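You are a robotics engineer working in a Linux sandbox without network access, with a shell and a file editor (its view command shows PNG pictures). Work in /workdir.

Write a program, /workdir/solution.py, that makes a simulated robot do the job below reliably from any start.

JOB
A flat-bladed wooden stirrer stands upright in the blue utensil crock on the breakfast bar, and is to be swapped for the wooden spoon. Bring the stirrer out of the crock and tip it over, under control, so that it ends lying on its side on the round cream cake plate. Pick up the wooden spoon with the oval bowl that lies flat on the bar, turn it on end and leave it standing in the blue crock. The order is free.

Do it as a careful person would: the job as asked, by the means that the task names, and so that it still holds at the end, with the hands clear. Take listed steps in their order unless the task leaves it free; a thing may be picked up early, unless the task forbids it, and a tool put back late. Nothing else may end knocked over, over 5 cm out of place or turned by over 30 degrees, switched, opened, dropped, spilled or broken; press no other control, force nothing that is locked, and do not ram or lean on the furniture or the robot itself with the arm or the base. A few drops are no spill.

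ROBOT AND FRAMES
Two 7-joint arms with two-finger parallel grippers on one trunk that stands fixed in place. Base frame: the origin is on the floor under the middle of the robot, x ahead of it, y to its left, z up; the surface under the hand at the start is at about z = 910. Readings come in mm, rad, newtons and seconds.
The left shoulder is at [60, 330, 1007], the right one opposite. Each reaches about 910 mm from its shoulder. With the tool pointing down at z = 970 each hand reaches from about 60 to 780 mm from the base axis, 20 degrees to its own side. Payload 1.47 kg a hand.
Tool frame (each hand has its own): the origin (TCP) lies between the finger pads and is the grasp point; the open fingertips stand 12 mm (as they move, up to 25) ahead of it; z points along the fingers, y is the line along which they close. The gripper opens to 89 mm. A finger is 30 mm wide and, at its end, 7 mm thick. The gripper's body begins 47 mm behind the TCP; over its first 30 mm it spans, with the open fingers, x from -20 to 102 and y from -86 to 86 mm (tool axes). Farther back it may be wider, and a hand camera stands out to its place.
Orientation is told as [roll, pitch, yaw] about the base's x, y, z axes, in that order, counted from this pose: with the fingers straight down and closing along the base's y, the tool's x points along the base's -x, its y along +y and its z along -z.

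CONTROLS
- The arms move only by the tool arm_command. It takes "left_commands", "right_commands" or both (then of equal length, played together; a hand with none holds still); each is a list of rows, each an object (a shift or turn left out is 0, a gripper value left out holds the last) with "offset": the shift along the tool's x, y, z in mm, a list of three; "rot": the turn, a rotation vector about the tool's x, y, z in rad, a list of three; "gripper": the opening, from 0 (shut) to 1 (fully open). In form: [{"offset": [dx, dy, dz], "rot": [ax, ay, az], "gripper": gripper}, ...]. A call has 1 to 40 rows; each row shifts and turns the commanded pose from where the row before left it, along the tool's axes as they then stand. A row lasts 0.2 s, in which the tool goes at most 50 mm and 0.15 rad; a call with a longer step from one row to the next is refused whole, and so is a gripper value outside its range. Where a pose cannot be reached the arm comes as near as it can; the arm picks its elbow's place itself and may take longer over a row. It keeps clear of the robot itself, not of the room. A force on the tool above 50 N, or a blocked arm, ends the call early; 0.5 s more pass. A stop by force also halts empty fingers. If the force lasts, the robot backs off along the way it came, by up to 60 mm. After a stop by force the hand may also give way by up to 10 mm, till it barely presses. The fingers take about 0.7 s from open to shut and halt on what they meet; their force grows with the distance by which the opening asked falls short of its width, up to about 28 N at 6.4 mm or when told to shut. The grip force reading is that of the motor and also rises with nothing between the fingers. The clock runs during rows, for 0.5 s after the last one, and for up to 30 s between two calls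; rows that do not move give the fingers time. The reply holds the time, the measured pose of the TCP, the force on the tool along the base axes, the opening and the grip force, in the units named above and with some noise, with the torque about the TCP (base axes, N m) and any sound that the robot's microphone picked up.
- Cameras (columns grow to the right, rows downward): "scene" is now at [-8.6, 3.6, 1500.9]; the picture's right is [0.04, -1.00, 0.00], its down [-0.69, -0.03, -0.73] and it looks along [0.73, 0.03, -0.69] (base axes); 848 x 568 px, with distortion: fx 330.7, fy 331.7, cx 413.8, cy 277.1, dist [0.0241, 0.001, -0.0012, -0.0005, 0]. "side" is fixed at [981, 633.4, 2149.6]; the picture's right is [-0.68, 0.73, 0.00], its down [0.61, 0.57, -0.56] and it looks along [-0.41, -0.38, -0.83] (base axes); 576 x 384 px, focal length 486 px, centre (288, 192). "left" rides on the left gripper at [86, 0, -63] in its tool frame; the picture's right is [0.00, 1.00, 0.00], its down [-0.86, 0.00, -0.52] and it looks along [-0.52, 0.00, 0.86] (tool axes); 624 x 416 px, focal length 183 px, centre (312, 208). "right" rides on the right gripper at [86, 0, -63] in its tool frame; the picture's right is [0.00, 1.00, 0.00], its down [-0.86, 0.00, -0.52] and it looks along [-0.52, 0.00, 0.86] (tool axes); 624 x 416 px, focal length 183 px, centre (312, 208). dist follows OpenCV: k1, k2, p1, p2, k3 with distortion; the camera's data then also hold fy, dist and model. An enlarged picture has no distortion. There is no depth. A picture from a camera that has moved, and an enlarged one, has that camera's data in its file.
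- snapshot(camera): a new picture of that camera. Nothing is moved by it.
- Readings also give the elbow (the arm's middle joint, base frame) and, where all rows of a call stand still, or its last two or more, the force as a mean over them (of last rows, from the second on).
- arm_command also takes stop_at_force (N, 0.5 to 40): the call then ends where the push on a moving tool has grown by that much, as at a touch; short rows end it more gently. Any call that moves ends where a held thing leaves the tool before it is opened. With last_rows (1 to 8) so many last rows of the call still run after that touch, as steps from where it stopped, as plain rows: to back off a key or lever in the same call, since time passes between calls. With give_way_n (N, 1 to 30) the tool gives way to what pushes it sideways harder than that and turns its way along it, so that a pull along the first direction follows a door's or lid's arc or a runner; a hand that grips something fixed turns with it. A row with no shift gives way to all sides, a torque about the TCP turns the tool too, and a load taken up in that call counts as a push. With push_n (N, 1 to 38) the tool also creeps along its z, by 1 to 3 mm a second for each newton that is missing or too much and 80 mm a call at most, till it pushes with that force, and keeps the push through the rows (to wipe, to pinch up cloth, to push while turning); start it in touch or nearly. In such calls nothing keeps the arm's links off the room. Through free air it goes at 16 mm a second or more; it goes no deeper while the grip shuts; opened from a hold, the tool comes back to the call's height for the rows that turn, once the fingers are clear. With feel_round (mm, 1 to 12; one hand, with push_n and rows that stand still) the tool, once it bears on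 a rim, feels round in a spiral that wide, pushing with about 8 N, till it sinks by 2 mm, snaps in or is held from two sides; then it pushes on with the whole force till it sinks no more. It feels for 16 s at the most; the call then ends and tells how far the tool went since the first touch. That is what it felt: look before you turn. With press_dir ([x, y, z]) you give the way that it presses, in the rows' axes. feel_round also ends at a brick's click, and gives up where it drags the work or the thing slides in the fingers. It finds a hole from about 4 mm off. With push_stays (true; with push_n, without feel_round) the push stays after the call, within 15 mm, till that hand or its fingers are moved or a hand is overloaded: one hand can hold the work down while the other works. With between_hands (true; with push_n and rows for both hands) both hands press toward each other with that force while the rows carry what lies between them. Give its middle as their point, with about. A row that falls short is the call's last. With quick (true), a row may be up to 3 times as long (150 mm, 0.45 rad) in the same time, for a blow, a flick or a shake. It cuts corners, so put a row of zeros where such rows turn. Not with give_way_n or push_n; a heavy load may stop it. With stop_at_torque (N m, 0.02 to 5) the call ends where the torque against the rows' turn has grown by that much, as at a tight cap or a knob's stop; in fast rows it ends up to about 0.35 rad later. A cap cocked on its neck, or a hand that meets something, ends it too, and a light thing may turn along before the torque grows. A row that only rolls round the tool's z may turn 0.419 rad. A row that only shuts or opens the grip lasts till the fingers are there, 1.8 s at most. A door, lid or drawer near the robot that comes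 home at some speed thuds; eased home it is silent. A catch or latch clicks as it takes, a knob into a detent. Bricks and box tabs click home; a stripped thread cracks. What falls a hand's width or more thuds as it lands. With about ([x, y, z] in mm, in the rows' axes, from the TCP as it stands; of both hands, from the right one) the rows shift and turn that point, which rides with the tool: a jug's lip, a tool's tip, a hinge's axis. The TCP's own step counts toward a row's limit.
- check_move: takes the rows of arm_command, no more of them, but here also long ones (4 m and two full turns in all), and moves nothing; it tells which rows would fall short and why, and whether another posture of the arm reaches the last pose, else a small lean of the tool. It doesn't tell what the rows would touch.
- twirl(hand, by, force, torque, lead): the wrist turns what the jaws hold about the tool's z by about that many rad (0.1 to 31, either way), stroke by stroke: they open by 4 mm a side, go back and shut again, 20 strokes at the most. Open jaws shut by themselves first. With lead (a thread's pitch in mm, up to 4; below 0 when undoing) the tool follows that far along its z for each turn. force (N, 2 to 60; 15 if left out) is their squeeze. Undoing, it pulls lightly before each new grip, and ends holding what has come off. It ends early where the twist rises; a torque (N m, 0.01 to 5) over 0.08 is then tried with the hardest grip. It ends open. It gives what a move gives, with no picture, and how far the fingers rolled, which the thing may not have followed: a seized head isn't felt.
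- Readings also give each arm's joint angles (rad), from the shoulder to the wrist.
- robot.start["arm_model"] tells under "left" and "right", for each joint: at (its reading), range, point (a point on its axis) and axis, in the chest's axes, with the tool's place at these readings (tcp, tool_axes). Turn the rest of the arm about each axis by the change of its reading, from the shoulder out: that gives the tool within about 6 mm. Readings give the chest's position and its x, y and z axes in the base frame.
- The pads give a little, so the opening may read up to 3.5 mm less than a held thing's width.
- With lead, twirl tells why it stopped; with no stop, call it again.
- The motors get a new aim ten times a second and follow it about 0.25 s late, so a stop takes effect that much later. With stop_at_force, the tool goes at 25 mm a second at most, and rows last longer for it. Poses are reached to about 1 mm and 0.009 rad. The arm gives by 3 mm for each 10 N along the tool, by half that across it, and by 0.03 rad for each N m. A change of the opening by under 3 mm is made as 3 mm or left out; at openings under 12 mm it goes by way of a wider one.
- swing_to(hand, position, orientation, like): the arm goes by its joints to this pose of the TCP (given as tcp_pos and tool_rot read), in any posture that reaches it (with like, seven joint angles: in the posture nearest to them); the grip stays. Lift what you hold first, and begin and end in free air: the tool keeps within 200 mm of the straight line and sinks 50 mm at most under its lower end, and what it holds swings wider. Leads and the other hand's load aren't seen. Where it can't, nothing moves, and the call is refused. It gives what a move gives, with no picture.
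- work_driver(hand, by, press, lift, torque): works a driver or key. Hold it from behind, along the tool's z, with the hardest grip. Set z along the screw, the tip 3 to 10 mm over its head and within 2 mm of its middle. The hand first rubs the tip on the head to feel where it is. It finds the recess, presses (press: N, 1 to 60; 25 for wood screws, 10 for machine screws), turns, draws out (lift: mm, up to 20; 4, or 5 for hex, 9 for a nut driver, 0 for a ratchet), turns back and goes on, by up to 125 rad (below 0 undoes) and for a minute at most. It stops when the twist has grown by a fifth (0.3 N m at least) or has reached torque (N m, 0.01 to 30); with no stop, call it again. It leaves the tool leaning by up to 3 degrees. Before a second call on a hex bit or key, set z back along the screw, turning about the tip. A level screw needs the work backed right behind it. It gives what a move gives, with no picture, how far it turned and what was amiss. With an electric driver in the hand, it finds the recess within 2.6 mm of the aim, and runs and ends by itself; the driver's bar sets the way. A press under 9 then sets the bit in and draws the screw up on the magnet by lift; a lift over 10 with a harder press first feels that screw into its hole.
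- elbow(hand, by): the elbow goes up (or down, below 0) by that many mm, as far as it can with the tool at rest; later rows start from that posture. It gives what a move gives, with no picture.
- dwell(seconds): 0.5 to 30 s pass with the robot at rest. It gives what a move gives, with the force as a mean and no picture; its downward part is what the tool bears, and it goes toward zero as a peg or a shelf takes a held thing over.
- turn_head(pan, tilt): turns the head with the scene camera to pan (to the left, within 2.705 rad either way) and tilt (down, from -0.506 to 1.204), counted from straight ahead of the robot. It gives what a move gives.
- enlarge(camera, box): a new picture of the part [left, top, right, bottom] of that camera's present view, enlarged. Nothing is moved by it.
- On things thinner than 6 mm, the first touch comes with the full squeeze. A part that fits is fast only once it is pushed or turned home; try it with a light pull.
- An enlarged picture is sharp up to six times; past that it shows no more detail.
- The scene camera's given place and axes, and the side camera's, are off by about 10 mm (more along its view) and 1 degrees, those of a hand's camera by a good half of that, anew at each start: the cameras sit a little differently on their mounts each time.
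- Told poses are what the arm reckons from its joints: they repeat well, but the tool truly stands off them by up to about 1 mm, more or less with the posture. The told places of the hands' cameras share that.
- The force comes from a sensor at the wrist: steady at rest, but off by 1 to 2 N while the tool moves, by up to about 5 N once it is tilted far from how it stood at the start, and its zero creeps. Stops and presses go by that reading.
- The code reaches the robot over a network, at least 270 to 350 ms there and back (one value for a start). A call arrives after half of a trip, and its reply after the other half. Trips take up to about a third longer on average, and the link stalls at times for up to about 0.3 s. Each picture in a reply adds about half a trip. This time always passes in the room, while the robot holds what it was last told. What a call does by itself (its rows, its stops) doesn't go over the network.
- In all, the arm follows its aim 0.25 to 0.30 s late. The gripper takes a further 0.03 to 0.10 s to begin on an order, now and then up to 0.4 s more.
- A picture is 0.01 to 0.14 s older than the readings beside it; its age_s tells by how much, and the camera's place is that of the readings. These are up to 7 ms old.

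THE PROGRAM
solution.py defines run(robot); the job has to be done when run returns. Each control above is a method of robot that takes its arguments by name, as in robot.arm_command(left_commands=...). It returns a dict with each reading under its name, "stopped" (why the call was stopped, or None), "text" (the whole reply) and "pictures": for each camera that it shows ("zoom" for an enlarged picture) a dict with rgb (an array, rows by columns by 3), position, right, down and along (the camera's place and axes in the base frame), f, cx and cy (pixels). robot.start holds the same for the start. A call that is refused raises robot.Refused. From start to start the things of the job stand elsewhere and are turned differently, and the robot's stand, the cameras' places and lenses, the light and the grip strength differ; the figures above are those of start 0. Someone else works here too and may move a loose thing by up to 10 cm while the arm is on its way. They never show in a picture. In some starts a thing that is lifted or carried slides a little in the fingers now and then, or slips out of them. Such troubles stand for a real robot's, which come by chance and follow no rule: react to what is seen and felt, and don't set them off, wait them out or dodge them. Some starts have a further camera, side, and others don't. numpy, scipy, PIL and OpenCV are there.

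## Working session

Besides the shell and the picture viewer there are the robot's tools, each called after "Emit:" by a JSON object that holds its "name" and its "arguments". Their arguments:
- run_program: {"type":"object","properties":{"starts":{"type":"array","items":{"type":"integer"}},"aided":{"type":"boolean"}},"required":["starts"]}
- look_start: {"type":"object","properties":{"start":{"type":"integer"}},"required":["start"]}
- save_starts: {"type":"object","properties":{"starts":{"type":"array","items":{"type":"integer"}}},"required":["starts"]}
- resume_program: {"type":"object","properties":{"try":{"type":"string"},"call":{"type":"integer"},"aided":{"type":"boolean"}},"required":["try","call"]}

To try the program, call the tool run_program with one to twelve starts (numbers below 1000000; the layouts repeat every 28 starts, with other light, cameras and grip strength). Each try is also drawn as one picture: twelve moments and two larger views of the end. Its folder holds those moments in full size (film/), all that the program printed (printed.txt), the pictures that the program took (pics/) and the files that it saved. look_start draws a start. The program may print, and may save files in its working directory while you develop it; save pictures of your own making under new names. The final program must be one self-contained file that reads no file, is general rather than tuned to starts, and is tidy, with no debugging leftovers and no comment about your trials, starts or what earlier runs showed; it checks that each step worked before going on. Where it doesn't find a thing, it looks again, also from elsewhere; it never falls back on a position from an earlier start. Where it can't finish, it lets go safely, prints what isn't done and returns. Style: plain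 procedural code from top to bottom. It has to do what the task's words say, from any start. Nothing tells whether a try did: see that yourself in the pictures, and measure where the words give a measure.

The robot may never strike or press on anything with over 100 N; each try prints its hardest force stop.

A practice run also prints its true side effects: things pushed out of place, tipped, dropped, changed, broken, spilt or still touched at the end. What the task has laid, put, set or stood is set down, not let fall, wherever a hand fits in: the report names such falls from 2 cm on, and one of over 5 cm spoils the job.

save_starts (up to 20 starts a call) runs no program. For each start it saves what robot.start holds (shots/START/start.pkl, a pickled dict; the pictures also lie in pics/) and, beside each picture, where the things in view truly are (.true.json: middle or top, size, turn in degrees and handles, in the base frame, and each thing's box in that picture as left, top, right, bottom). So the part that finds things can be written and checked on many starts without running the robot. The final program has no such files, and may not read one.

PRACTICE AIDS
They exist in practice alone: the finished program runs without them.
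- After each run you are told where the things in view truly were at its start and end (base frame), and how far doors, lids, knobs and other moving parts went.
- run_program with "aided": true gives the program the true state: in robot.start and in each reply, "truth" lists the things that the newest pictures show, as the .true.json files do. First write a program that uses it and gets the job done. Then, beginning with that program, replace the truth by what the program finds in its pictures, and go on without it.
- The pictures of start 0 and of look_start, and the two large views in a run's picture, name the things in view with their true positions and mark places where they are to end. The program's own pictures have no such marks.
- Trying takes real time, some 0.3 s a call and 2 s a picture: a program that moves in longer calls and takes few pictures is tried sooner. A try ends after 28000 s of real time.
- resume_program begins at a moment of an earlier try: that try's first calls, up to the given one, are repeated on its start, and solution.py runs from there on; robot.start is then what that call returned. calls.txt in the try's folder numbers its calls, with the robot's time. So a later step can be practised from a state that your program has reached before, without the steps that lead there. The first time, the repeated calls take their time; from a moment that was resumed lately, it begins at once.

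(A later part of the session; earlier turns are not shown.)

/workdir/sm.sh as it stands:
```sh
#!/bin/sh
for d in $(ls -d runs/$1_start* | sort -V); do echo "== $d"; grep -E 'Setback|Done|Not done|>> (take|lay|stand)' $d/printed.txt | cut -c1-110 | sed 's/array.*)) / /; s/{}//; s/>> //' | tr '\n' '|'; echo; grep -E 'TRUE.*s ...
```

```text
----------------------------------------------------------------------------------------------------------------------------------------------------------------------------------------------------------------------------------------------------------------------------------------------------------------------------------------------------------------------------------------------------------------------------------------------------------------------------------------------------------------------------------------------------------------------------------------------------------------------------------------------------------------------------------------------------------------------------------------------------------------------------------------------------------------------------------------------------------------------------------------------------------------------------------------------------------------------------------------------------------------------------------------------------------------------------------------------------------------------------------------------------------------------------------------------------------------------------------------------------------------------------------------------------------------------------------------------------------------------------------------------------------------------------------------------------------------------------------------------------------------------------------------------------------------------------------------------------------------------------------------------------------------------------------------------------------------------------------------------------------------------------------------------------------------------------------------------------------------------------------------------------------------------------------------------------------------------------------------------------------------------------------------------------------------------------------------------------------------------------------------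-----------------------------------------------------------------------------------------------------------------------------------------------------------------------------------------------------------------------------------------------------------------------------------------------------------------------------------------------------------------------------------------------------------------------------------------------------------

start 23: the program ran to its end; ended at 231 s after 140 calls; force stops 0; side effects: none; picture: runs/015_start23/film.png
truly, at the start (base frame, mm): wooden spatula middle [411.0, 5.0, 1068.0], turned 158.0 degrees; cake plate middle [415.0, -345.0, 919.0], turned 180.0 degrees; wooden spoon middle [513.0, 289.0, 918.0], turned 144.0 degrees; utensil crock middle [453.0, -17.0, 990.0], turned -68.0 degrees
truly, at the end (base frame, mm): wooden spatula middle [417.0, -342.0, 933.0], turned 70.0 degrees; cake plate middle [415.0, -345.0, 919.0], turned 180.0 degrees; wooden spoon middle [472.0, 28.0, 1068.0], turned 68.0 degrees; pot of utensils top [453.0, -17.0, 920.0], turned -68.0 degrees; utensil crock middle [453.0, -17.0, 990.0], turned -68.0 degrees; honey pot middle [597.0, -264.0, 975.0], turned 180.0 degrees; pepper grinder middle [675.0, -241.0, 979.0], turned 180.0 degrees; oil cruet middle [666.0, -178.0, 985.0], turned 180.0 degrees; oil pourer middle [723.0, -350.0, 980.0], turned 136.0 degrees; salt grinder middle [756.0, -222.0, 979.0], turned 180.0 degrees
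truly, parts that move: frother button slides from 0 (shut) to 2 (open) mm: -0 at the start, -0 to -0 on the way, -0 at the end
----------------------------------------------------------------------------------------------------------------------------------------------------------------------------------------------------------------------------------------------------------------------------------------------------------------------------------------------------------------------------------------------------------------------------------------------------------------------------------------------------------------------------------------------------------------------------------------------------------------------------------------------------------------------------------------------------------------------------------------------------------------------------------------------------------------------------------------------------------------------------------------------------------------------------------------------------------------------------------------------------------------------------------------------------------------------------------------------------------------------------------------------------------------------------------------------------------------------------------------------------------------------------------------------------------------------------------------------------------------------------------------------------------------------------------------------------------------------------------------------------------------------------------------------------------------------------------------------------------------------------------------------------------------------------------------------------------------------------------------------------------------------------------------------------------------------------------------------------------------------------------------------------------------------------------------------------------------------------------------------------------------------------------------------------------------------------------------------------------------------------------------------------------------------------------------------------------------------------------------------------------------------------------------------------------------------------------------------------------------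-----------------------------------------------------------------------------------------------------------------------------------------------------------------------------------------------------------------------------------

start 24: the program ran to its end; ended at 188 s after 110 calls; force stops 0; side effects: none; picture: runs/015_start24/film.png
truly, at the start (base frame, mm): wooden spatula middle [637.0, 40.0, 1068.0], turned -148.0 degrees; cake plate middle [515.0, -395.0, 919.0], turned 180.0 degrees; wooden spoon middle [663.0, 223.0, 918.0], turned -176.0 degrees; utensil crock middle [680.0, 61.0, 990.0], turned -14.0 degrees
truly, at the end (base frame, mm): wooden spatula middle [517.0, -396.0, 933.0], turned -90.0 degrees; cake plate middle [515.0, -395.0, 919.0], turned 180.0 degrees; wooden spoon middle [676.0, 109.0, 1069.0], turned 97.0 degrees; honey pot middle [697.0, -314.0, 975.0], turned 180.0 degrees
truly, parts that move: frother button slides from 0 (shut) to 2 (open) mm: -0 at the start, -0 to -0 on the way, -0 at the end
------------------------------------------------------------------------------------------------------------------------------------------------------------------------------------------------------------------------------------------------------------------------------------------------------------------------------------------------------------------------------------------------------------------------------------------------------------------------------------------------------------------------------------------------------------------------------------------------------------------------------------------------------------------------------------------------------------------------------------------------------------------------------------------------------------------------------------------------------------------------------------------------------------------------------------------------------------------------------------------------------------------------------------------------------------------------------------------------------------------------------------------------------------------------------------------------------------------------------------------------------------------------------------------------------------------------------------------------------------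---------------------------------------------------------------------------------------------------------------------------------------------------------------------------------------------------------------------------------------------------------------------------------------------------------------------------------------------------------------------------------------------------------------------------------------------------------------------------------------------------------------------------------------------------------------------------------------------------------------------------------------------------------------------------------------------------------------------------------------------------------------------------------------------------------------------------------------------------------------------------------------------------------------------------------------------------------------------------------------------------------------------------------------------------------------------------------------------------------------------------------------------------------------------------------------------------------------------------------------

start 25: the program ran to its end; ended at 714 s after 396 calls; force stops 0; side effects: none; picture: runs/015_start25/film.png
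truly, at the start (base frame, mm): wooden spatula middle [605.0, 147.0, 1068.0], turned 25.0 degrees; cake plate middle [515.0, -295.0, 919.0], turned 180.0 degrees; wooden spoon middle [785.0, 432.0, 918.0], turned -100.0 degrees; utensil crock middle [560.0, 132.0, 990.0], turned 159.0 degrees; honey pot middle [697.0, -214.0, 975.0], turned 180.0 degrees
truly, at the end (base frame, mm): wooden spatula middle [516.0, -292.0, 933.0], turned 69.0 degrees; cake plate middle [515.0, -295.0, 919.0], turned -180.0 degrees; wooden spoon middle [814.0, 375.0, 918.0], turned -96.0 degrees; utensil crock middle [560.0, 132.0, 990.0], turned 159.0 degrees; honey pot middle [697.0, -214.0, 975.0], turned 180.0 degrees
truly, parts that move: frother button slides from 0 (shut) to 2 (open) mm: -0 at the start, -0 to -0 on the way, -0 at the end
------------------------------------------------------------------------------------------------------------------------------------------------------------------------------------------------------------------------------------------------------------------------------------------------------------------------------------------------------------------------------------------------------------------------------------------------------------------------------------------------------------------------------------------------------------------------------------------------------------------------------------------------------------------------------------------------------------------------------------------------------------------------------------------------------------------------------------------------------------------------------------------------------------------------------------------------------------------------------------------------------------------------------------------------------------------------------------------------------------------------------------------------------------------------------------------------------------------------------------------------------------------------------------------------------------------------------------------------------------------------------------------------------------------------------------------------------------------------------------------------------------------------------------------------------------------------------------------------------------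---------------------------------------------------------------------------------------------------------------------------------------------------------------------------------------------------------------------------------------------------------------------------------------------------------------------------------------------------------------------------------------------------------------------------------------------------------------------------------------------------------------------------------------------------------------------------------------------------------------------------------------------------------------------------------------------------------------------------------------------------------------------------------------------------------------------------------------------------------------------------------------------------------------------------------------------------------------------------------------

start 26: the program ran to its end; ended at 185 s after 109 calls; force stops 0; side effects: none; picture: runs/015_start26/film.png
truly, at the start (base frame, mm): wooden spatula middle [581.0, 216.0, 1068.0], turned 80.0 degrees; cake plate middle [465.0, -295.0, 919.0], turned 180.0 degrees; wooden spoon middle [392.0, 412.0, 918.0], turned -107.0 degrees; honey pot middle [647.0, -214.0, 975.0], turned 180.0 degrees; utensil crock middle [568.0, 170.0, 990.0], turned -146.0 degrees; oil cruet middle [716.0, -128.0, 985.0], turned 180.0 degrees; pepper grinder middle [725.0, -191.0, 979.0], turned 180.0 degrees
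truly, at the end (base frame, mm): wooden spatula middle [463.0, -298.0, 933.0], turned -110.0 degrees; cake plate middle [465.0, -295.0, 919.0], turned 180.0 degrees; wooden spoon middle [565.0, 218.0, 1065.0], turned 104.0 degrees; utensil crock middle [568.0, 170.0, 990.0], turned -146.0 degrees; honey pot middle [647.0, -214.0, 975.0], turned 180.0 degrees
truly, parts that move: frother button slides from 0 (shut) to 2 (open) mm: -0 at the start, -0 to -0 on the way, -0 at the end
------------------------------------------------------------------------------------------------------------------------------------------------------------------------------------------------------------------------------------------------------------------------------------------------------------------------------------------------------------------------------------------------------------------------------------------------------------------------------------------------------------------------------------------------------------------------------------------------------------------------------------------------------------------------------------------------------------------------------------------------------------------------------------------------------------------------------------------------------------------------------------------------------------------------------------------------------------------------------------------------------------------------------------------------------------------------------------------------------------------------------------------------------------------------------------------------------------------------------------------------------------------------------------------------------------------------------------------------------------------------------------------------------------------------------------------------------------------------------------------------------------------------------------------------------------------------------------------------------------------------------------------------------------------------------------------------------------------------------------------------------------------------------------------------------------------------------------------------------------------------------------------------------------------------------------------------------------------------------------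---------------------------------------------------------------------------------------------------------------------------------------------------------------------------------------------------------------------------------------------------------------------------------------------------------------------------------------------------------------------------------------------------------------------------------------------------------------------------------------------------------------------------------------------------------------------------------------------------------------

start 27: the program ran to its end; ended at 201 s after 119 calls; force stops 0; side effects: none; picture: runs/015_start27/film.png
truly, at the start (base frame, mm): wooden spatula middle [738.0, 46.0, 1068.0], turned -124.0 degrees; cake plate middle [490.0, -300.0, 919.0], turned 177.0 degrees; wooden spoon middle [640.0, 449.0, 918.0], turned -67.0 degrees
truly, at the end (base frame, mm): wooden spatula middle [493.0, -302.0, 933.0], turned -70.0 degrees; cake plate middle [490.0, -300.0, 919.0], turned 177.0 degrees; wooden spoon middle [756.0, 130.0, 1068.0], turned 113.0 degrees; honey pot middle [697.0, -263.0, 975.0], turned 180.0 degrees
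------------------------------------------------------------------------------------------------------------------------------------------------------------------------------------------------------------------------------------------------------------------------------------------------------------------------------------------------------------------------------------------------------------------------------------------------------------------------------------------------------------------------------------------------------------------------------------------------------------------------------------------------------------------------------------------------------------------------------------------------------------------------------------------------------------------------------------------------------------------------------------------------------------------------------------------------------------------------------------------------------------------------------------------------------------------------------------------------------------------------------------------------------------------------------------------------------------------------------------------------------------------------------------------------------------------------------------------------------------------------------------------------------------------------------------------------------------------------------------------------------------------------------------------------------------------------------------------------------------------------------------------------------------------------------------------------------------------------------------------------------------------------------------------------------------------------------------------------------------------------------------------------------------------------------------------------------------------------------------------------------------------------------------------------------------------------------------------------------------------------------------------------------------------------------------------------------------------------------------------------------------------------------------------------------------------------------------------------------------------------------------------------------------------------------------------------------------------------------------------------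---------------------------------------------------------------------------------------------------
```

```bash
cd /workdir && ./sm.sh 015
```

```text
== runs/015_start0
take_standing ('right',)  18.0|lay_down ('right',) {'on_plate': True} 56.6|take_lying ('left', 'spoon',   90.7|Setback: the spoon slipped out of the left hand|take_lying ('left', 'spoon',   134.4|stand_in_crock ('left',)  166.9|Setback: the spoon slipped out of the left hand|take_lying ('left', 'spoon',   182.8|Setback: the fingers missed the handle of the spoon|take_lying ('left', 'spoon',   222.9|Setback: the spoon slipped out of the left hand|take_lying ('left', 'spoon',   263.9|Setback: the spoon slipped out of the left hand|take_lying ('left', 'spoon',   312.8|Setback: the spoon slipped out of the left hand|take_lying ('left', 'spoon',   355.5|stand_in_crock ('left',)  389.5|Done: the stirrer lies on the plate and the spoon stands in the crock.|
      TRUE 244 wooden spoon [543.0, 190.0, 1086.0] 99.0 83 [937.0, 1235.0]|      TRUE 245 wooden spoon [543.0, 189.0, 1069.0] 99.0 83 [919.0, 1218.0]|
== runs/015_start2
take_standing ('right',)  18.0|lay_down ('right',) {'on_plate': True} 59.9|take_lying ('left', 'spoon',   98.3|stand_in_crock ('left',)  130.8|Done: the stirrer lies on the plate and the spoon stands in the crock.|
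      TRUE 89 wooden spoon [546.0, 170.0, 1069.0] 98.0 96 [919.0, 1218.0]|      TRUE 92 wooden spoon [546.0, 177.0, 1068.0] 97.0 99 [919.0, 1216.0]|
== runs/015_start5
take_standing ('right',)  15.2|lay_down ('right',) {'on_plate': True} 54.7|take_lying ('left', 'spoon',   91.5|stand_in_crock ('left',)  123.1|Done: the stirrer lies on the plate and the spoon stands in the crock.|
      TRUE 84 wooden spoon [553.0, 125.0, 1085.0] 93.0 94 [935.0, 1234.0]|      TRUE 85 wooden spoon [553.0, 124.0, 1069.0] 94.0 94 [919.0, 1219.0]|
== runs/015_start9
take_standing ('right',)  20.4|lay_down ('right',) {'on_plate': True} 57.5|take_lying ('left', 'spoon',   93.5|Setback: the fingers missed the handle of the spoon|take_lying ('left', 'spoon',   132.5|stand_in_crock ('left',)  164.0|Done: the stirrer lies on the plate and the spoon stands in the crock.|
      TRUE 111 wooden spoon [397.0, 8.0, 1072.0] 63.0 95 [923.0, 1222.0]|      TRUE 114 wooden spoon [397.0, 8.0, 1069.0] 60.0 95 [919.0, 1218.0]|
== runs/015_start14
take_standing ('right',)  20.1|lay_down ('right',) {'on_plate': True} 67.3|take_lying ('left', 'spoon',   104.8|stand_in_crock ('left',)  152.4|Done: the stirrer lies on the plate and the spoon stands in the crock.|
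      TRUE 96 wooden spoon [704.0, -5.0, 1068.0] 154.0 97 [919.0, 1217.0]|      TRUE 99 wooden spoon [699.0, -3.0, 1067.0] 154.0 100 [918.0, 1216.0]|
== runs/015_start16
take_standing ('right',)  15.3|lay_down ('right',) {'on_plate': True} 54.1|take_lying ('left', 'spoon',   91.5|stand_in_crock ('left',)  126.7|Done: the stirrer lies on the plate and the spoon stands in the crock.|
      TRUE 90 wooden spoon [687.0, 190.0, 1069.0] 156.0 96 [919.0, 1218.0]|      TRUE 93 wooden spoon [683.0, 191.0, 1068.0] 156.0 98 [919.0, 1217.0]|
== runs/015_start21
take_standing ('right',)  19.5|lay_down ('right',) {'on_plate': True} 58.6|take_lying ('left', 'spoon',   93.6|stand_in_crock ('left',)  124.5|Done: the stirrer lies on the plate and the spoon stands in the crock.|
      TRUE 89 wooden spoon [711.0, 41.0, 1068.0] -149.0 97 [919.0, 1218.0]|      TRUE 92 wooden spoon [708.0, 36.0, 1060.0] -160.0 110 [915.0, 1205.0]|
== runs/015_start23
take_standing ('right',)  16.6|lay_down ('right',) {'on_plate': True} 51.9|take_lying ('left', 'spoon',   87.0|Setback: the spoon slipped out of the left hand|take_lying ('left', 'spoon',   145.8|stand_in_crock ('left',)  180.0|Done: the stirrer lies on the plate and the spoon stands in the crock.|
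      TRUE 124 wooden spoon [471.0, 26.0, 1069.0] 68.0 95 [919.0, 1218.0]|      TRUE 127 wooden spoon [472.0, 28.0, 1068.0] 68.0 97 [919.0, 1218.0]|
== runs/015_start24
take_standing ('right',)  18.8|lay_down ('right',) {'on_plate': True} 62.6|take_lying ('left', 'spoon',   99.6|stand_in_crock ('left',)  133.8|Done: the stirrer lies on the plate and the spoon stands in the crock.|
      TRUE 91 wooden spoon [676.0, 110.0, 1086.0] 93.0 95 [936.0, 1235.0]|      TRUE 92 wooden spoon [676.0, 109.0, 1069.0] 97.0 95 [919.0, 1218.0]|
== runs/015_start25
take_standing ('right',)  15.6|lay_down ('right',) {'on_plate': True} 54.1|take_lying ('left', 'spoon',   93.1|Setback: the fingers missed the handle of the spoon|take_lying ('left', 'spoon',   149.0|Setback: the fingers missed the handle of the spoon|Setback: stopped (right hand): the arm was blocked (forearm on something outside); the commanded pose is now t|take_lying ('right', 'stirrer',   214.5|Setback: things kept moving|take_lying ('left', 'spoon',   277.6|Setback: the fingers missed the handle of the spoon|take_lying ('left', 'spoon',   328.9|Setback: the fingers missed the handle of the spoon|take_lying ('left', 'spoon',   380.2|Setback: the fingers missed the handle of the spoon|take_lying ('left', 'spoon',   428.4|Setback: the fingers missed the handle of the spoon|Setback: stopped (right hand): the arm was blocked (forearm on something outside); the commanded pose is now t|take_lying ('left', 'spoon',   497.0|Setback: the fingers missed the handle of the spoon|take_lying ('left', 'spoon',   539.1|Setback: the fingers missed the handle of the spoon|Setback: stopped (right hand): the arm was blocked (forearm on something outside); the commanded pose is now t|take_lying ('left', 'spoon',   603.8|Setback: the fingers missed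 the handle of the spoon|take_lying ('left', 'spoon',   648.4|Setback: the fingers missed the handle of the spoon|Setback: stopped (right hand): the arm was blocked (forearm on something outside); the commanded pose is now t|Not done: the spoon was not seen to stand in the crock.|
      TRUE 258 wooden spoon [811.0, 375.0, 918.0] -97.0 13 [905.0, 931.0]|      TRUE 354 wooden spoon [814.0, 375.0, 918.0] -96.0 3 [908.0, 927.0]|
== runs/015_start26
take_standing ('right',)  14.5|lay_down ('right',) {'on_plate': True} 55.8|take_lying ('left', 'spoon',   97.0|stand_in_crock ('left',)  139.6|Done: the stirrer lies on the plate and the spoon stands in the crock.|
      TRUE 93 wooden spoon [567.0, 209.0, 1069.0] 106.0 95 [919.0, 1218.0]|      TRUE 96 wooden spoon [565.0, 218.0, 1065.0] 104.0 105 [917.0, 1212.0]|
== runs/015_start27
take_standing ('right',)  17.4|lay_down ('right',) {'on_plate': True} 60.1|take_lying ('left', 'spoon',   98.3|stand_in_crock ('left',)  147.8|Done: the stirrer lies on the plate and the spoon stands in the crock.|
      TRUE 101 wooden spoon [758.0, 127.0, 1068.0] 112.0 96 [919.0, 1218.0]|      TRUE 104 wooden spoon [756.0, 130.0, 1068.0] 113.0 98 [919.0, 1217.0]|
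```

```bash
cd /workdir && cut -c1-200 runs/015_start25/printed.txt | grep -v '^---' | head -150
```

```text
      TRUE 1 wooden spatula [605.0, 147.0, 1068.0] 25.0 91 [917.0, 1219.0]
      TRUE 1 cake plate [515.0, -295.0, 919.0] 180.0 0 [910.0, 929.0]
      TRUE 1 wooden spoon [785.0, 432.0, 918.0] -100.0 0 [910.0, 926.0]
      TRUE 1 utensil crock [560.0, 132.0, 990.0] 159.0 0 [910.0, 1070.0]
      TRUE 1 honey pot [697.0, -214.0, 975.0] 180.0 0 [915.0, 1035.0]
   glide left [ 345.7  183.2 1285.3] goal [ 345.4  182.7 1285. ] False [0.1, 0.0, 0.0] 88.8 t 1.0
   glide right [ 382.7  -82.7 1284.2] goal [ 382.7  -82.8 1285. ] False [-0.2, -0.1, -0.5] 88.8 t 2.6
>> look_round (0,) {} 2.6
   route 3 0.8
   travel right 0 price 0.0 [-0.66 -0.8   0.12  2.09  0.92  1.5  -0.98] tcp [ 400. -290. 1285.] z [ 0.6   0.5  -0.63] 0.9 t 8.5
   fit dark finger_outline [None, 0] [-5.1  3.2  5.1] 0.41 0.3
   route 3 1.1
   travel left 0 price 0.0 [-0.01 -0.74 -0.33  2.05  0.52  1.31 -0.86] tcp [ 400.  370. 1285.] z [ 0.6  -0.5  -0.63] 1.3 t 15.6
   fit dark finger_outline [None, 1] [ 4.2  3.6 -1.5] 0.45 0.2
   fit blue crock_outline [2] [572.3 119.6] 0.51 0.1
   fit blue crock_outline [3, 4] [561.4 132.1] 0.48 0.1
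   fit blue crock_outline [2] [571.9 119.5] 0.51 0.1
   fit blue crock_outline [3] [562.  132.5] 0.47 0.1
   fit blue crock_outline [4] [560.9 131.9] 0.49 0.1
   fit cream disc_outline [2] [ 506.1 -288.4  130.1] 0.54 0.1
   fit cream disc_outline [4] [ 516.3 -296.4  131.4] 0.48 0.0
   fit dark disc_outline [2, 4] [ 795.8 -225.8  153.8] 0.3 0.2
   fit wood utensil_outline [5, 3, 4] [17.2 46.2 25.2 -2.4 98.7] 0.71 0.6
   fit wood utensil_outline [2] [ 795.9  429.   915.5 -100.2    0. ] 0.78 0.3
   fit wood utensil_outline [6] [ 825.4  451.7  896.1 -102.3    1.7] 0.67 0.2
   fit wood utensil_outline [6] [ 761.9  412.4  940.4 -103.7    2.6] 0.68 0.2
   lying {'spoon': array([ 796.25,  429.93,  916.  , -103.69,    0.  ])}
>> take_standing ('right',) {} 15.6
   route 3 1.3
      TRUE 18 pepper grinder [775.0, -191.0, 979.0] 180.0 0 [915.0, 1044.0]
      TRUE 18 oil cruet [766.0, -128.0, 985.0] 180.0 0 [915.0, 1054.0]
      TRUE 19 salt grinder [856.0, -172.0, 979.0] 180.0 0 [915.0, 1044.0]
      TRUE 19 cruet tray [800.0, -215.0, 923.0] 180.0 0 [910.0, 937.0]
      TRUE 19 oil pourer [823.0, -300.0, 980.0] 136.0 0 [915.0, 1045.0]
      TRUE 20 vinegar cruet [889.0, -231.0, 985.0] 180.0 0 [915.0, 1054.0]
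   travel right 98 price 0.37 [-0.08  0.43  0.35  1.5   1.3   1.31 -1.74] tcp [ 622.    4. 1144.] z [-0.07  0.98 -0.19] 3.8 t 32.9
   fit blue crock_outline [7, 8, 9] [560.9 132.3] 0.4 0.3
   fit wood utensil_outline [7, 7, 8, 9] [18.3 48.4 30.  -1.6 99.2] 0.7 0.9
   glide right [ 616.2   89.9 1128.2] goal [ 616.2   88.8 1128.2] False [-1.5, 2.0, 0.4] 60.0 t 40.8
   fit blue crock_outline [10, 11, 12] [562.  131.2] 0.34 0.2
   fit wood utensil_outline [10, 10, 11, 12] [22.7 47.7 29.6  2.3 94.1] 0.62 0.8
   glide right [ 612.3  138.6 1119. ] goal [ 612.2  139.3 1119. ] False [-1.6, 1.7, 1.0] 60.0 t 46.1
   fit wood utensil_outline [13] [198.4  -0.3  12.8   8.1  21.5] 0.73 0.2
   gripped [198.39  -0.33  12.85   8.13  21.54]
      TRUE 32 wooden spatula [562.0, 128.0, 1261.0] 95.0 89 [1112.0, 1410.0]
   glide right [ 562.4  118.4 1311.8] goal [ 562.6  119.3 1312.1] False [-2.0, 2.0, 0.0] 11.2 t 54.1
>> lay_down ('right',) {'on_plate': True} 54.1
   fit wood utensil_outline [14] [197.7  -0.7  12.8   7.8  21.4] 0.76 0.1
   route 3 1.5
      TRUE 34 wooden spatula [560.0, 15.0, 1276.0] 102.0 64 [1139.0, 1413.0]
      TRUE 35 wooden spatula [544.0, -86.0, 1233.0] 95.0 29 [1157.0, 1310.0]
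      TRUE 36 wooden spatula [516.0, -296.0, 1060.0] 70.0 11 [1044.0, 1075.0]
      TRUE 36 frother jug [903.0, -485.0, 1034.0] 160.0 0 [954.0, 1114.0]
   travel right 21 price 0.0 [ 0.04 -0.19  0.26  2.03 -0.33  1.1  -0.78] tcp [ 530. -248. 1068.] z [ 0.29 -0.26 -0.92] 4.0 t 64.4
   fit wood utensil_outline [15] [198.7  -0.4  12.8   8.4  20.7] 0.62 0.2
   fit cream disc_outline [16] [ 516.5 -295.   130.8] 0.37 0.0
      TRUE 39 wooden spatula [516.0, -295.0, 973.0] 69.0 12 [955.0, 992.0]
      TRUE 39 frother button [924.0, -427.0, 935.0] None None None
      TRUE 39 milk frother base [906.0, -476.0, 932.0] 160.0 0 [910.0, 954.0]
   glide right [ 530.8 -246.1  981.4] goal [ 530.4 -244.9  982.4] False [-0.6, -1.0, -1.0] 11.2 t 70.8
   fit wood utensil_outline [17] [198.7  -0.2  12.8   8.7  21.7] 0.44 0.2
   fit cream disc_outline [18] [ 516.  -293.3  129.2] 0.43 0.1
      TRUE 42 wooden spatula [514.0, -292.0, 951.0] 69.0 11 [934.0, 968.0]
   glide right [ 528.3 -242.7  959. ] goal [ 529.5 -243.   959.3] False [-0.2, -0.5, -1.6] 11.2 t 74.0
      TRUE 43 wooden spatula [515.0, -292.0, 935.0] 69.0 11 [919.0, 952.0]
   NOTE 43 stopped in row 16 (right hand): the force on the tool changed by as much as was asked; the commanded pose now lies on the row's line, as far along as the tool got []
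   glide right [ 529.5 -242.7  943.6] goal [ 529.5 -243.   935.3] True [-0.3, -1.3, -0.4] 11.2 t 78.0
      TRUE 44 wooden spatula [516.0, -292.0, 932.0] 69.0 9 [920.0, 945.0]
   glide right [ 505.2 -219.4 1021.2] goal [ 504.8 -219.6 1021.9] False [-0.2, -1.0, -1.0] 37.6 t 85.9
>> look_round (0,) {} 85.9
   route 3 0.9
   travel right 0 price 0.0 [-0.61 -0.79  0.11  2.09  0.89  1.48 -0.96] tcp [ 400. -290. 1285.] z [ 0.6   0.5  -0.63] 1.1 t 91.7
   fit blue crock_outline [19] [572.3 119.9] 0.51 0.1
   fit blue crock_outline [20, 21] [561.6 131.8] 0.47 0.1
   fit blue crock_outline [19] [572.3 119.8] 0.51 0.1
   fit blue crock_outline [20] [561.9 132.4] 0.47 0.1
   fit blue crock_outline [21] [561.  131.1] 0.48 0.1
   fit cream disc_outline [19] [ 506.1 -288.5  130.5] 0.48 0.1
   fit cream disc_outline [21] [ 516.8 -295.2  131.6] 0.44 0.0
   fit wood utensil_outline [19] [ 795.3  428.2  915.8 -100.3    0. ] 0.78 0.3
   fit wood utensil_outline [23] [ 828.4  452.6  893.8 -102.     1.5] 0.67 0.1
   fit wood utensil_outline [23] [ 761.1  411.4  940.8 -103.7    2.7] 0.68 0.1
   fit wood utensil_outline [19] [ 527.3 -290.9  914.1   68.8    0. ] 0.47 0.3
   fit wood utensil_outline [24] [ 524.7 -295.4  914.8   71.6    3. ] 0.49 0.1
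   fit wood utensil_outline [24] [ 526.1 -293.6  914.1   71.9    2.8] 0.41 0.1
   lying {'stirrer': array([ 507.64, -285.77,  933.  ,   71.55,    0.  ]), 'spoon': array([ 795.98,  429.25,  916.  , -103.72,    0.  ])}
>> take_lying ('left', 'spoon', array([ 795.98,  429.25,  916.  , -103.72,    0.  ])) {} 93.1
   route 3 0.0
   travel left 10 price 2.56 [-0.1   0.58 -0.04  1.08  0.13  1.22 -1.97] tcp [ 749.  397. 1050.] z [ 0.27 -0.07 -0.96] 1.9 t 108.1
   fit wood utensil_outline [25] [ 783.9  429.3  923.7 -100.5    2.7] 0.54 0.1
   fit wood utensil_outline [25] [ 783.9  429.3  923.9 -100.5    2.8] 0.54 0.1
      TRUE 65 wooden spoon [790.0, 377.0, 918.0] -100.0 0 [910.0, 926.0]
   glide left [761.2 392.7 982.3] goal [760.6 392.8 982.4] False [0.0, -0.3, -0.3] 43.9 t 113.2
   fit wood utensil_outline [26] [ 795.6  404.4  915.7 -101.4    5.7] 0.38 0.1
   fit wood utensil_outline [26] [ 787.7  376.2  923.9 -100.2    2.9] 0.53 0.1
   glide left [ 740.8  399.9 1058.5] goal [ 740.2  400.5 1059.1] False [0.3, 0.2, -0.7] 43.9 t 116.7
   route 1 0.0
   travel left 10 price 2.56 [-0.05  0.56 -0.01  1.1   0.13  1.23 -1.83] tcp [ 744.  347. 1059.] z [ 0.26 -0.1  -0.96] 1.9 t 119.9
   fit wood utensil_outline [27] [ 787.8  375.7  924.2 -100.1    3.4] 0.57 0.1
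   fit wood utensil_outline [27] [ 787.7  375.8  925.1 -100.2    3.6] 0.57 0.1
   glide left [764.6 339.4 983.9] goal [764.9 339.6 983.4] False [0.2, -0.2, -0.1] 43.9 t 124.6
   fit wood utensil_outline [28] [788.4 375.3 922.1 -99.6   2. ] 0.57 0.1
   fit wood utensil_outline [28] [788.4 375.2 922.  -99.6   2. ] 0.57 0.1
   glide left [773.5 334.9 950.9] goal [773.5 335.2 951.4] False [0.1, 0.1, -0.1] 43.9 t 127.6
   NOTE 74 stopped in row 11 (left hand): the force on the tool changed by as much as was asked; the commanded pose now lies on the row's line, as far along as the tool got []
   glide left [776.7 334.2 940.5] goal [779.9 333.3 928.4] True [-0.2, 0.0, 0.7] 43.9 t 130.6
   glide left [775.9 333.8 942.3] goal [776.7 334.2 942.7] False [0.1, -0.2, -0.2] 43.9 t 131.7
Setback: the fingers missed the handle of the spoon
      TRUE 78 wooden spoon [792.0, 377.0, 918.0] -99.0 13 [905.0, 931.0]
   glide left [ 754.8  340.8 1019.6] goal [ 755.   340.6 1023. ] False [-0.2, 0.1, -0.3] 40.0 t 138.2
>> look_round (1,) {} 138.2
   route 3 0.0
   travel left 0 price 0.0 [-0.01 -0.53 -0.09  1.87  0.5   1.34 -0.68] tcp [ 450.  270. 1285.] z [ 0.47 -0.46 -0.76] 0.2 t 143.6
   route 1 0.8
   travel right 0 price 0.0 [-0.24 -0.56  0.21  1.88  0.63  1.31 -0.62] tcp [ 450. -190. 1285.] z [ 0.47  0.46 -0.76] 0.9 t 149.0
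   fit blue crock_outline [29] [571.3 123.4] 0.51 0.1
   fit blue crock_outline [30, 31] [560.2 132. ] 0.33 0.1
   fit blue crock_outline [29] [571.2 123.3] 0.51 0.1
   fit blue crock_outline [30] [560.4 132.7] 0.27 0.1
   fit blue crock_outline [31] [560.  131.1] 0.4 0.1
   fit cream disc_outline [29] [ 504.2 -287.2  129.8] 0.45 0.1
   fit cream disc_outline [31] [ 516.3 -295.   131.7] 0.48 0.0
   fit wood utensil_outline [30] [790.9 374.8 915.4 -98.2   0. ] 0.62 0.5
   fit wood utensil_outline [33] [808.4 388.6 890.4 -98.1  -0.8] 0.5 0.2
   fit wood utensil_outline [33] [790.8 375.2 916.7 -98.3   0. ] 0.61 0.2
   fit wood utensil_outline [30] [ 519.4 -284.8  933.8   70.4    0. ] 0.37 0.4
   fit wood utensil_outline [34] [ 513.9 -265.3  957.4   70.2    0.8] 0.45 0.1
   fit wood utensil_outline [34] [ 513.6 -263.4  958.4   70.8    0.8] 0.35 0.2
   lying {'stirrer': array([ 515.98, -294.96,  933.  ,   70.18,    0.  ]), 'spoon': array([791.23, 375.37, 916.  , -98.27,   0.  ])}
>> take_lying ('left', 'spoon', array([791.23, 375.37, 916.  , -98.27,   0.  ])) {} 149.0
   route 3 0.0
   travel left 10 price 2.56 [-0.03  0.56  0.01  1.12  0.04  1.19 -1.74] tcp [ 747.  338. 1050.] z [ 0.27 -0.04 -0.96] 2.2 t 163.5
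   fit wood utensil_outline [35] [791.3 374.3 921.9 -99.1   1.5] 0.56 0.1
   fit wood utensil_outline [35] [791.3 374.3 921.9 -99.1   1.5] 0.56 0.2
   glide left [767.9 335.7 978.1] goal [768.7 335.9 979.8] False [0.5, 0.2, -0.2] 44.4 t 168.1
   fit wood utensil_outline [36] [790.8 374.6 919.2 -98.8   0.6] 0.59 0.2
   fit wood utensil_outline [36] [790.9 374.5 919.1 -98.8   0.6] 0.59 0.1
   glide left [776.3 334.2 947.1] goal [776.4 333.6 947.5] False [0.3, -0.1, -0.5] 44.4 t 171.1
   NOTE 100 stopped in row 9 (left hand): the force on the tool changed by as much as was asked; the commanded pose now lies on the row's line, as far along as the tool got []
   glide left [778.8 333.6 940. ] goal [782.9 332.3 924.4] True [0.2, 0.3, 0.5] 44.4 t 173.8
   glide left [778.9 333.6 942.2] goal [778.8 333.6 942.2] False [0.0, 0.1, -0.4] 44.4 t 174.8
Setback: the fingers missed the handle of the spoon
      TRUE 104 wooden spoon [794.0, 377.0, 918.0] -99.0 13 [905.0, 931.0]
   glide left [ 756.8  337.8 1019.1] goal [ 757.5  337.6 1023. ] False [0.1, 0.2, -0.2] 40.0 t 181.4
>> look_round (2,) {} 181.4
   route 4 0.0
   travel left 0 price 0.0 [-0.63 -0.5   0.    1.79 -2.32 -1.34  2.26] tcp [ 370.  320. 1285.] z [ 0.74 -0.34 -0.57] 0.2 t 192.5
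   route 1 0.0
   NOTE 111 stopped (right hand): the arm was blocked (forearm on something outside); the commanded pose is now the measured one []
Setback: stopped (right hand): the arm was blocked (forearm on something outside); the commanded pose is now the measured one
```

```bash
cd /workdir && cut -c1-220 runs/015_start25/printed.txt | grep -v '^---' | sed -n 150,215p; sed -n 105,116p runs/015_start25/calls.txt | cut -c1-400
```

```text
Setback: stopped (right hand): the arm was blocked (forearm on something outside); the commanded pose is now the measured one
>> look_round (3,) {} 197.5
   route 4 0.0
   travel left 0 price 0.0 [ 0.22 -0.81 -0.42  2.06  0.36  1.24 -0.73] tcp [ 400.  370. 1285.] z [ 0.6  -0.5  -0.63] 0.2 t 206.0
   route 4 0.8
   travel right 0 price 0.0 [-0.61 -0.8   0.1   2.1   0.9   1.47 -0.97] tcp [ 400. -290. 1285.] z [ 0.6   0.5  -0.63] 0.9 t 214.5
   fit blue crock_outline [37] [572.2 119.8] 0.51 0.1
   fit blue crock_outline [38, 39] [561.6 132.1] 0.47 0.1
   fit blue crock_outline [37] [572.1 119.9] 0.51 0.1
   fit blue crock_outline [38] [562.4 132. ] 0.47 0.1
   fit blue crock_outline [39] [560.6 131.3] 0.49 0.1
   fit cream disc_outline [37] [ 506.5 -287.9  130.5] 0.47 0.1
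   fit cream disc_outline [39] [ 516.8 -295.3  131.4] 0.44 0.0
   fit wood utensil_outline [39] [788.1 375.  925.9 -98.9   0. ] 0.43 0.2
   fit wood utensil_outline [41] [ 803.9  401.1  901.  -100.3    1.5] 0.65 0.1
   fit wood utensil_outline [41] [804.3 392.  900.9 -98.2  -0.1] 0.77 0.1
   fit wood utensil_outline [39] [375.5 -75.5 924.4 -91.3   0. ] 0.34 0.3
   fit wood utensil_outline [42] [375.2 -73.3 899.6 -90.1  -0.5] 0.36 0.1
   fit wood utensil_outline [42] [ 375.2 -101.8  917.   -91.     3. ] 0.33 0.1
   lying {'stirrer': array([376.57, -80.94, 916.  , -90.08,   0.  ]), 'spoon': array([792.18, 370.47, 916.  , -98.2 ,   0.  ])}
>> take_lying ('right', 'stirrer', array([376.57, -80.94, 916.  , -90.08,   0.  ])) {} 214.5
   route 3 0.9
   travel right 12 price 0.0 [ 0.06 -0.39  0.44  2.13  0.16  1.36  2.  ] tcp [ 377. -124. 1055.] z [-0.  0. -1.] 3.0 t 231.7
   fit wood utensil_outline [43] [372.8 -56.  912.4 -90.5  -2.6] 0.34 0.1
   fit wood utensil_outline [43] [372.9 -43.5 906.3 -90.6  -3.1] 0.36 0.1
   route 1 0.0
   travel right 12 price 0.0 [ 0.07 -0.39  0.44  2.15  0.21  1.32  2.02] tcp [ 372. -105. 1049.] z [ 0.    0.05 -1.  ] 1.8 t 235.3
   fit wood utensil_outline [44] [371.4 -32.1 920.4 -90.5  -4.1] 0.39 0.1
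   fit wood utensil_outline [44] [371.6 -33.2 923.4 -90.2  -0.3] 0.39 0.1
   route 1 0.0
   travel right 12 price 0.0 [ 0.08 -0.36  0.47  2.12  0.23  1.32  2.05] tcp [ 371.  -85. 1056.] z [ 0.    0.07 -1.  ] 1.8 t 239.0
   fit wood utensil_outline [45] [370.7 -14.7 917.8 -90.7  -2.5] 0.38 0.1
   fit wood utensil_outline [45] [370.8 -17.8 934.6 -90.1  -3.7] 0.4 0.1
   glide right [369.8 -60.  974.2] goal [370.1 -60.2 974.8] False [-0.5, 0.2, 0.3] 43.9 t 244.0
   fit wood utensil_outline [46] [373.   -1.9 909.8 -88.8  -4.2] 0.37 0.1
   fit wood utensil_outline [46] [371.3  94.8 907.8 -91.7   9.4] 0.46 0.1
   glide right [ 369.7  -64.  1054.8] goal [ 370.2  -64.  1054.4] False [-0.1, 0.3, 0.2] 43.9 t 247.4
   route 2 0.0
   travel right 12 price 0.0 [ 0.78  0.24  0.21  1.49 -0.13  1.57  2.6 ] tcp [ 371.   75. 1052.] z [-0.   -0.16 -0.99] 2.1 t 253.2
   fit wood utensil_outline [47] [372.3 119.7 905.8 -91.3  12.2] 0.38 0.1
   fit wood utensil_outline [47] [370.6 126.6 932.6 -90.6   0.2] 0.41 0.1
   route 1 0.0
   travel right 12 price 0.0 [ 0.74  0.13  0.21  1.58 -0.03  1.43  2.53] tcp [ 370.   84. 1072.] z [-0. -0. -1.] 1.9 t 257.0
   fit wood utensil_outline [48] [370.5 124.9 938.7 -90.3  -0.3] 0.41 0.2
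   fit wood utensil_outline [48] [370.5 125.4 938.9 -90.3   0.4] 0.41 0.2
   glide right [370.   81.8 997.8] goal [370.2  81.6 997.4] False [-0.5, -0.4, 0.3] 43.9 t 261.7
   fit wood utensil_outline [49] [370.2 110.  934.5 -90.5  -0.2] 0.35 0.2
   fit wood utensil_outline [49] [268.  142.8 963.3 -52.6  -9.2] 0.43 0.2
   glide right [ 370.    80.7 1077.7] goal [ 370.6   81.4 1078.1] False [0.2, 0.1, -0.4] 43.9 t 265.2
Setback: things kept moving
>> look_round (4,) {} 265.2
   route 3 1.1
   travel right 0 price 0.0 [-0.01 -0.55  0.09  1.9   0.52  1.24 -0.54] tcp [ 450. -190. 1285.] z [ 0.47  0.46 -0.76] 1.3 t 273.9
   route 1 0.0
   travel left 0 price 0.0 [ 0.22 -0.56 -0.22  1.88  0.38  1.29 -0.6 ] tcp [ 450.  270. 1285.] z [ 0.47 -0.46 -0.76] 0.1 t 277.6
   fit blue crock_outline [50] [571.3 123.3] 0.52 0.1
   fit blue crock_outline [51, 52] [560.2 132.4] 0.33 0.2
   fit blue crock_outline [50] [571.5 123.5] 0.52 0.1
   fit blue crock_outline [51] [560.6 133.4] 0.27 0.1
   fit blue crock_outline [52] [560.1 131.4] 0.4 0.1
   fit cream disc_outline [50] [ 504.1 -286.8  129.9] 0.45 0.1
   fit cream disc_outline [52] [ 516.1 -295.2  132.1] 0.46 0.1
   fit wood utensil_outline [50] [ 802.7  376.5  914.5 -100.3    0. ] 0.75 0.4
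   fit wood utensil_outline [54] [ 837.5  400.   891.1 -103.2    1.9] 0.58 0.2
   fit wood utensil_outline [54] [ 836.8  399.8  892.  -103.2    2.5] 0.54 0.1
   fit wood utensil_outline [50] [ 504.6 -285.5  934.    68.1    0. ] 0.46 0.4
105 181.4 s arm_command
106 183.1 s swing_to
107 185.3 s swing_to
108 186.8 s swing_to
109 192.5 s swing_to
110 194.0 s arm_command
111 197.5 s swing_to
112 199.6 s swing_to
113 202.3 s swing_to
114 204.1 s swing_to
115 206.0 s swing_to
116 209.1 s swing_to
```

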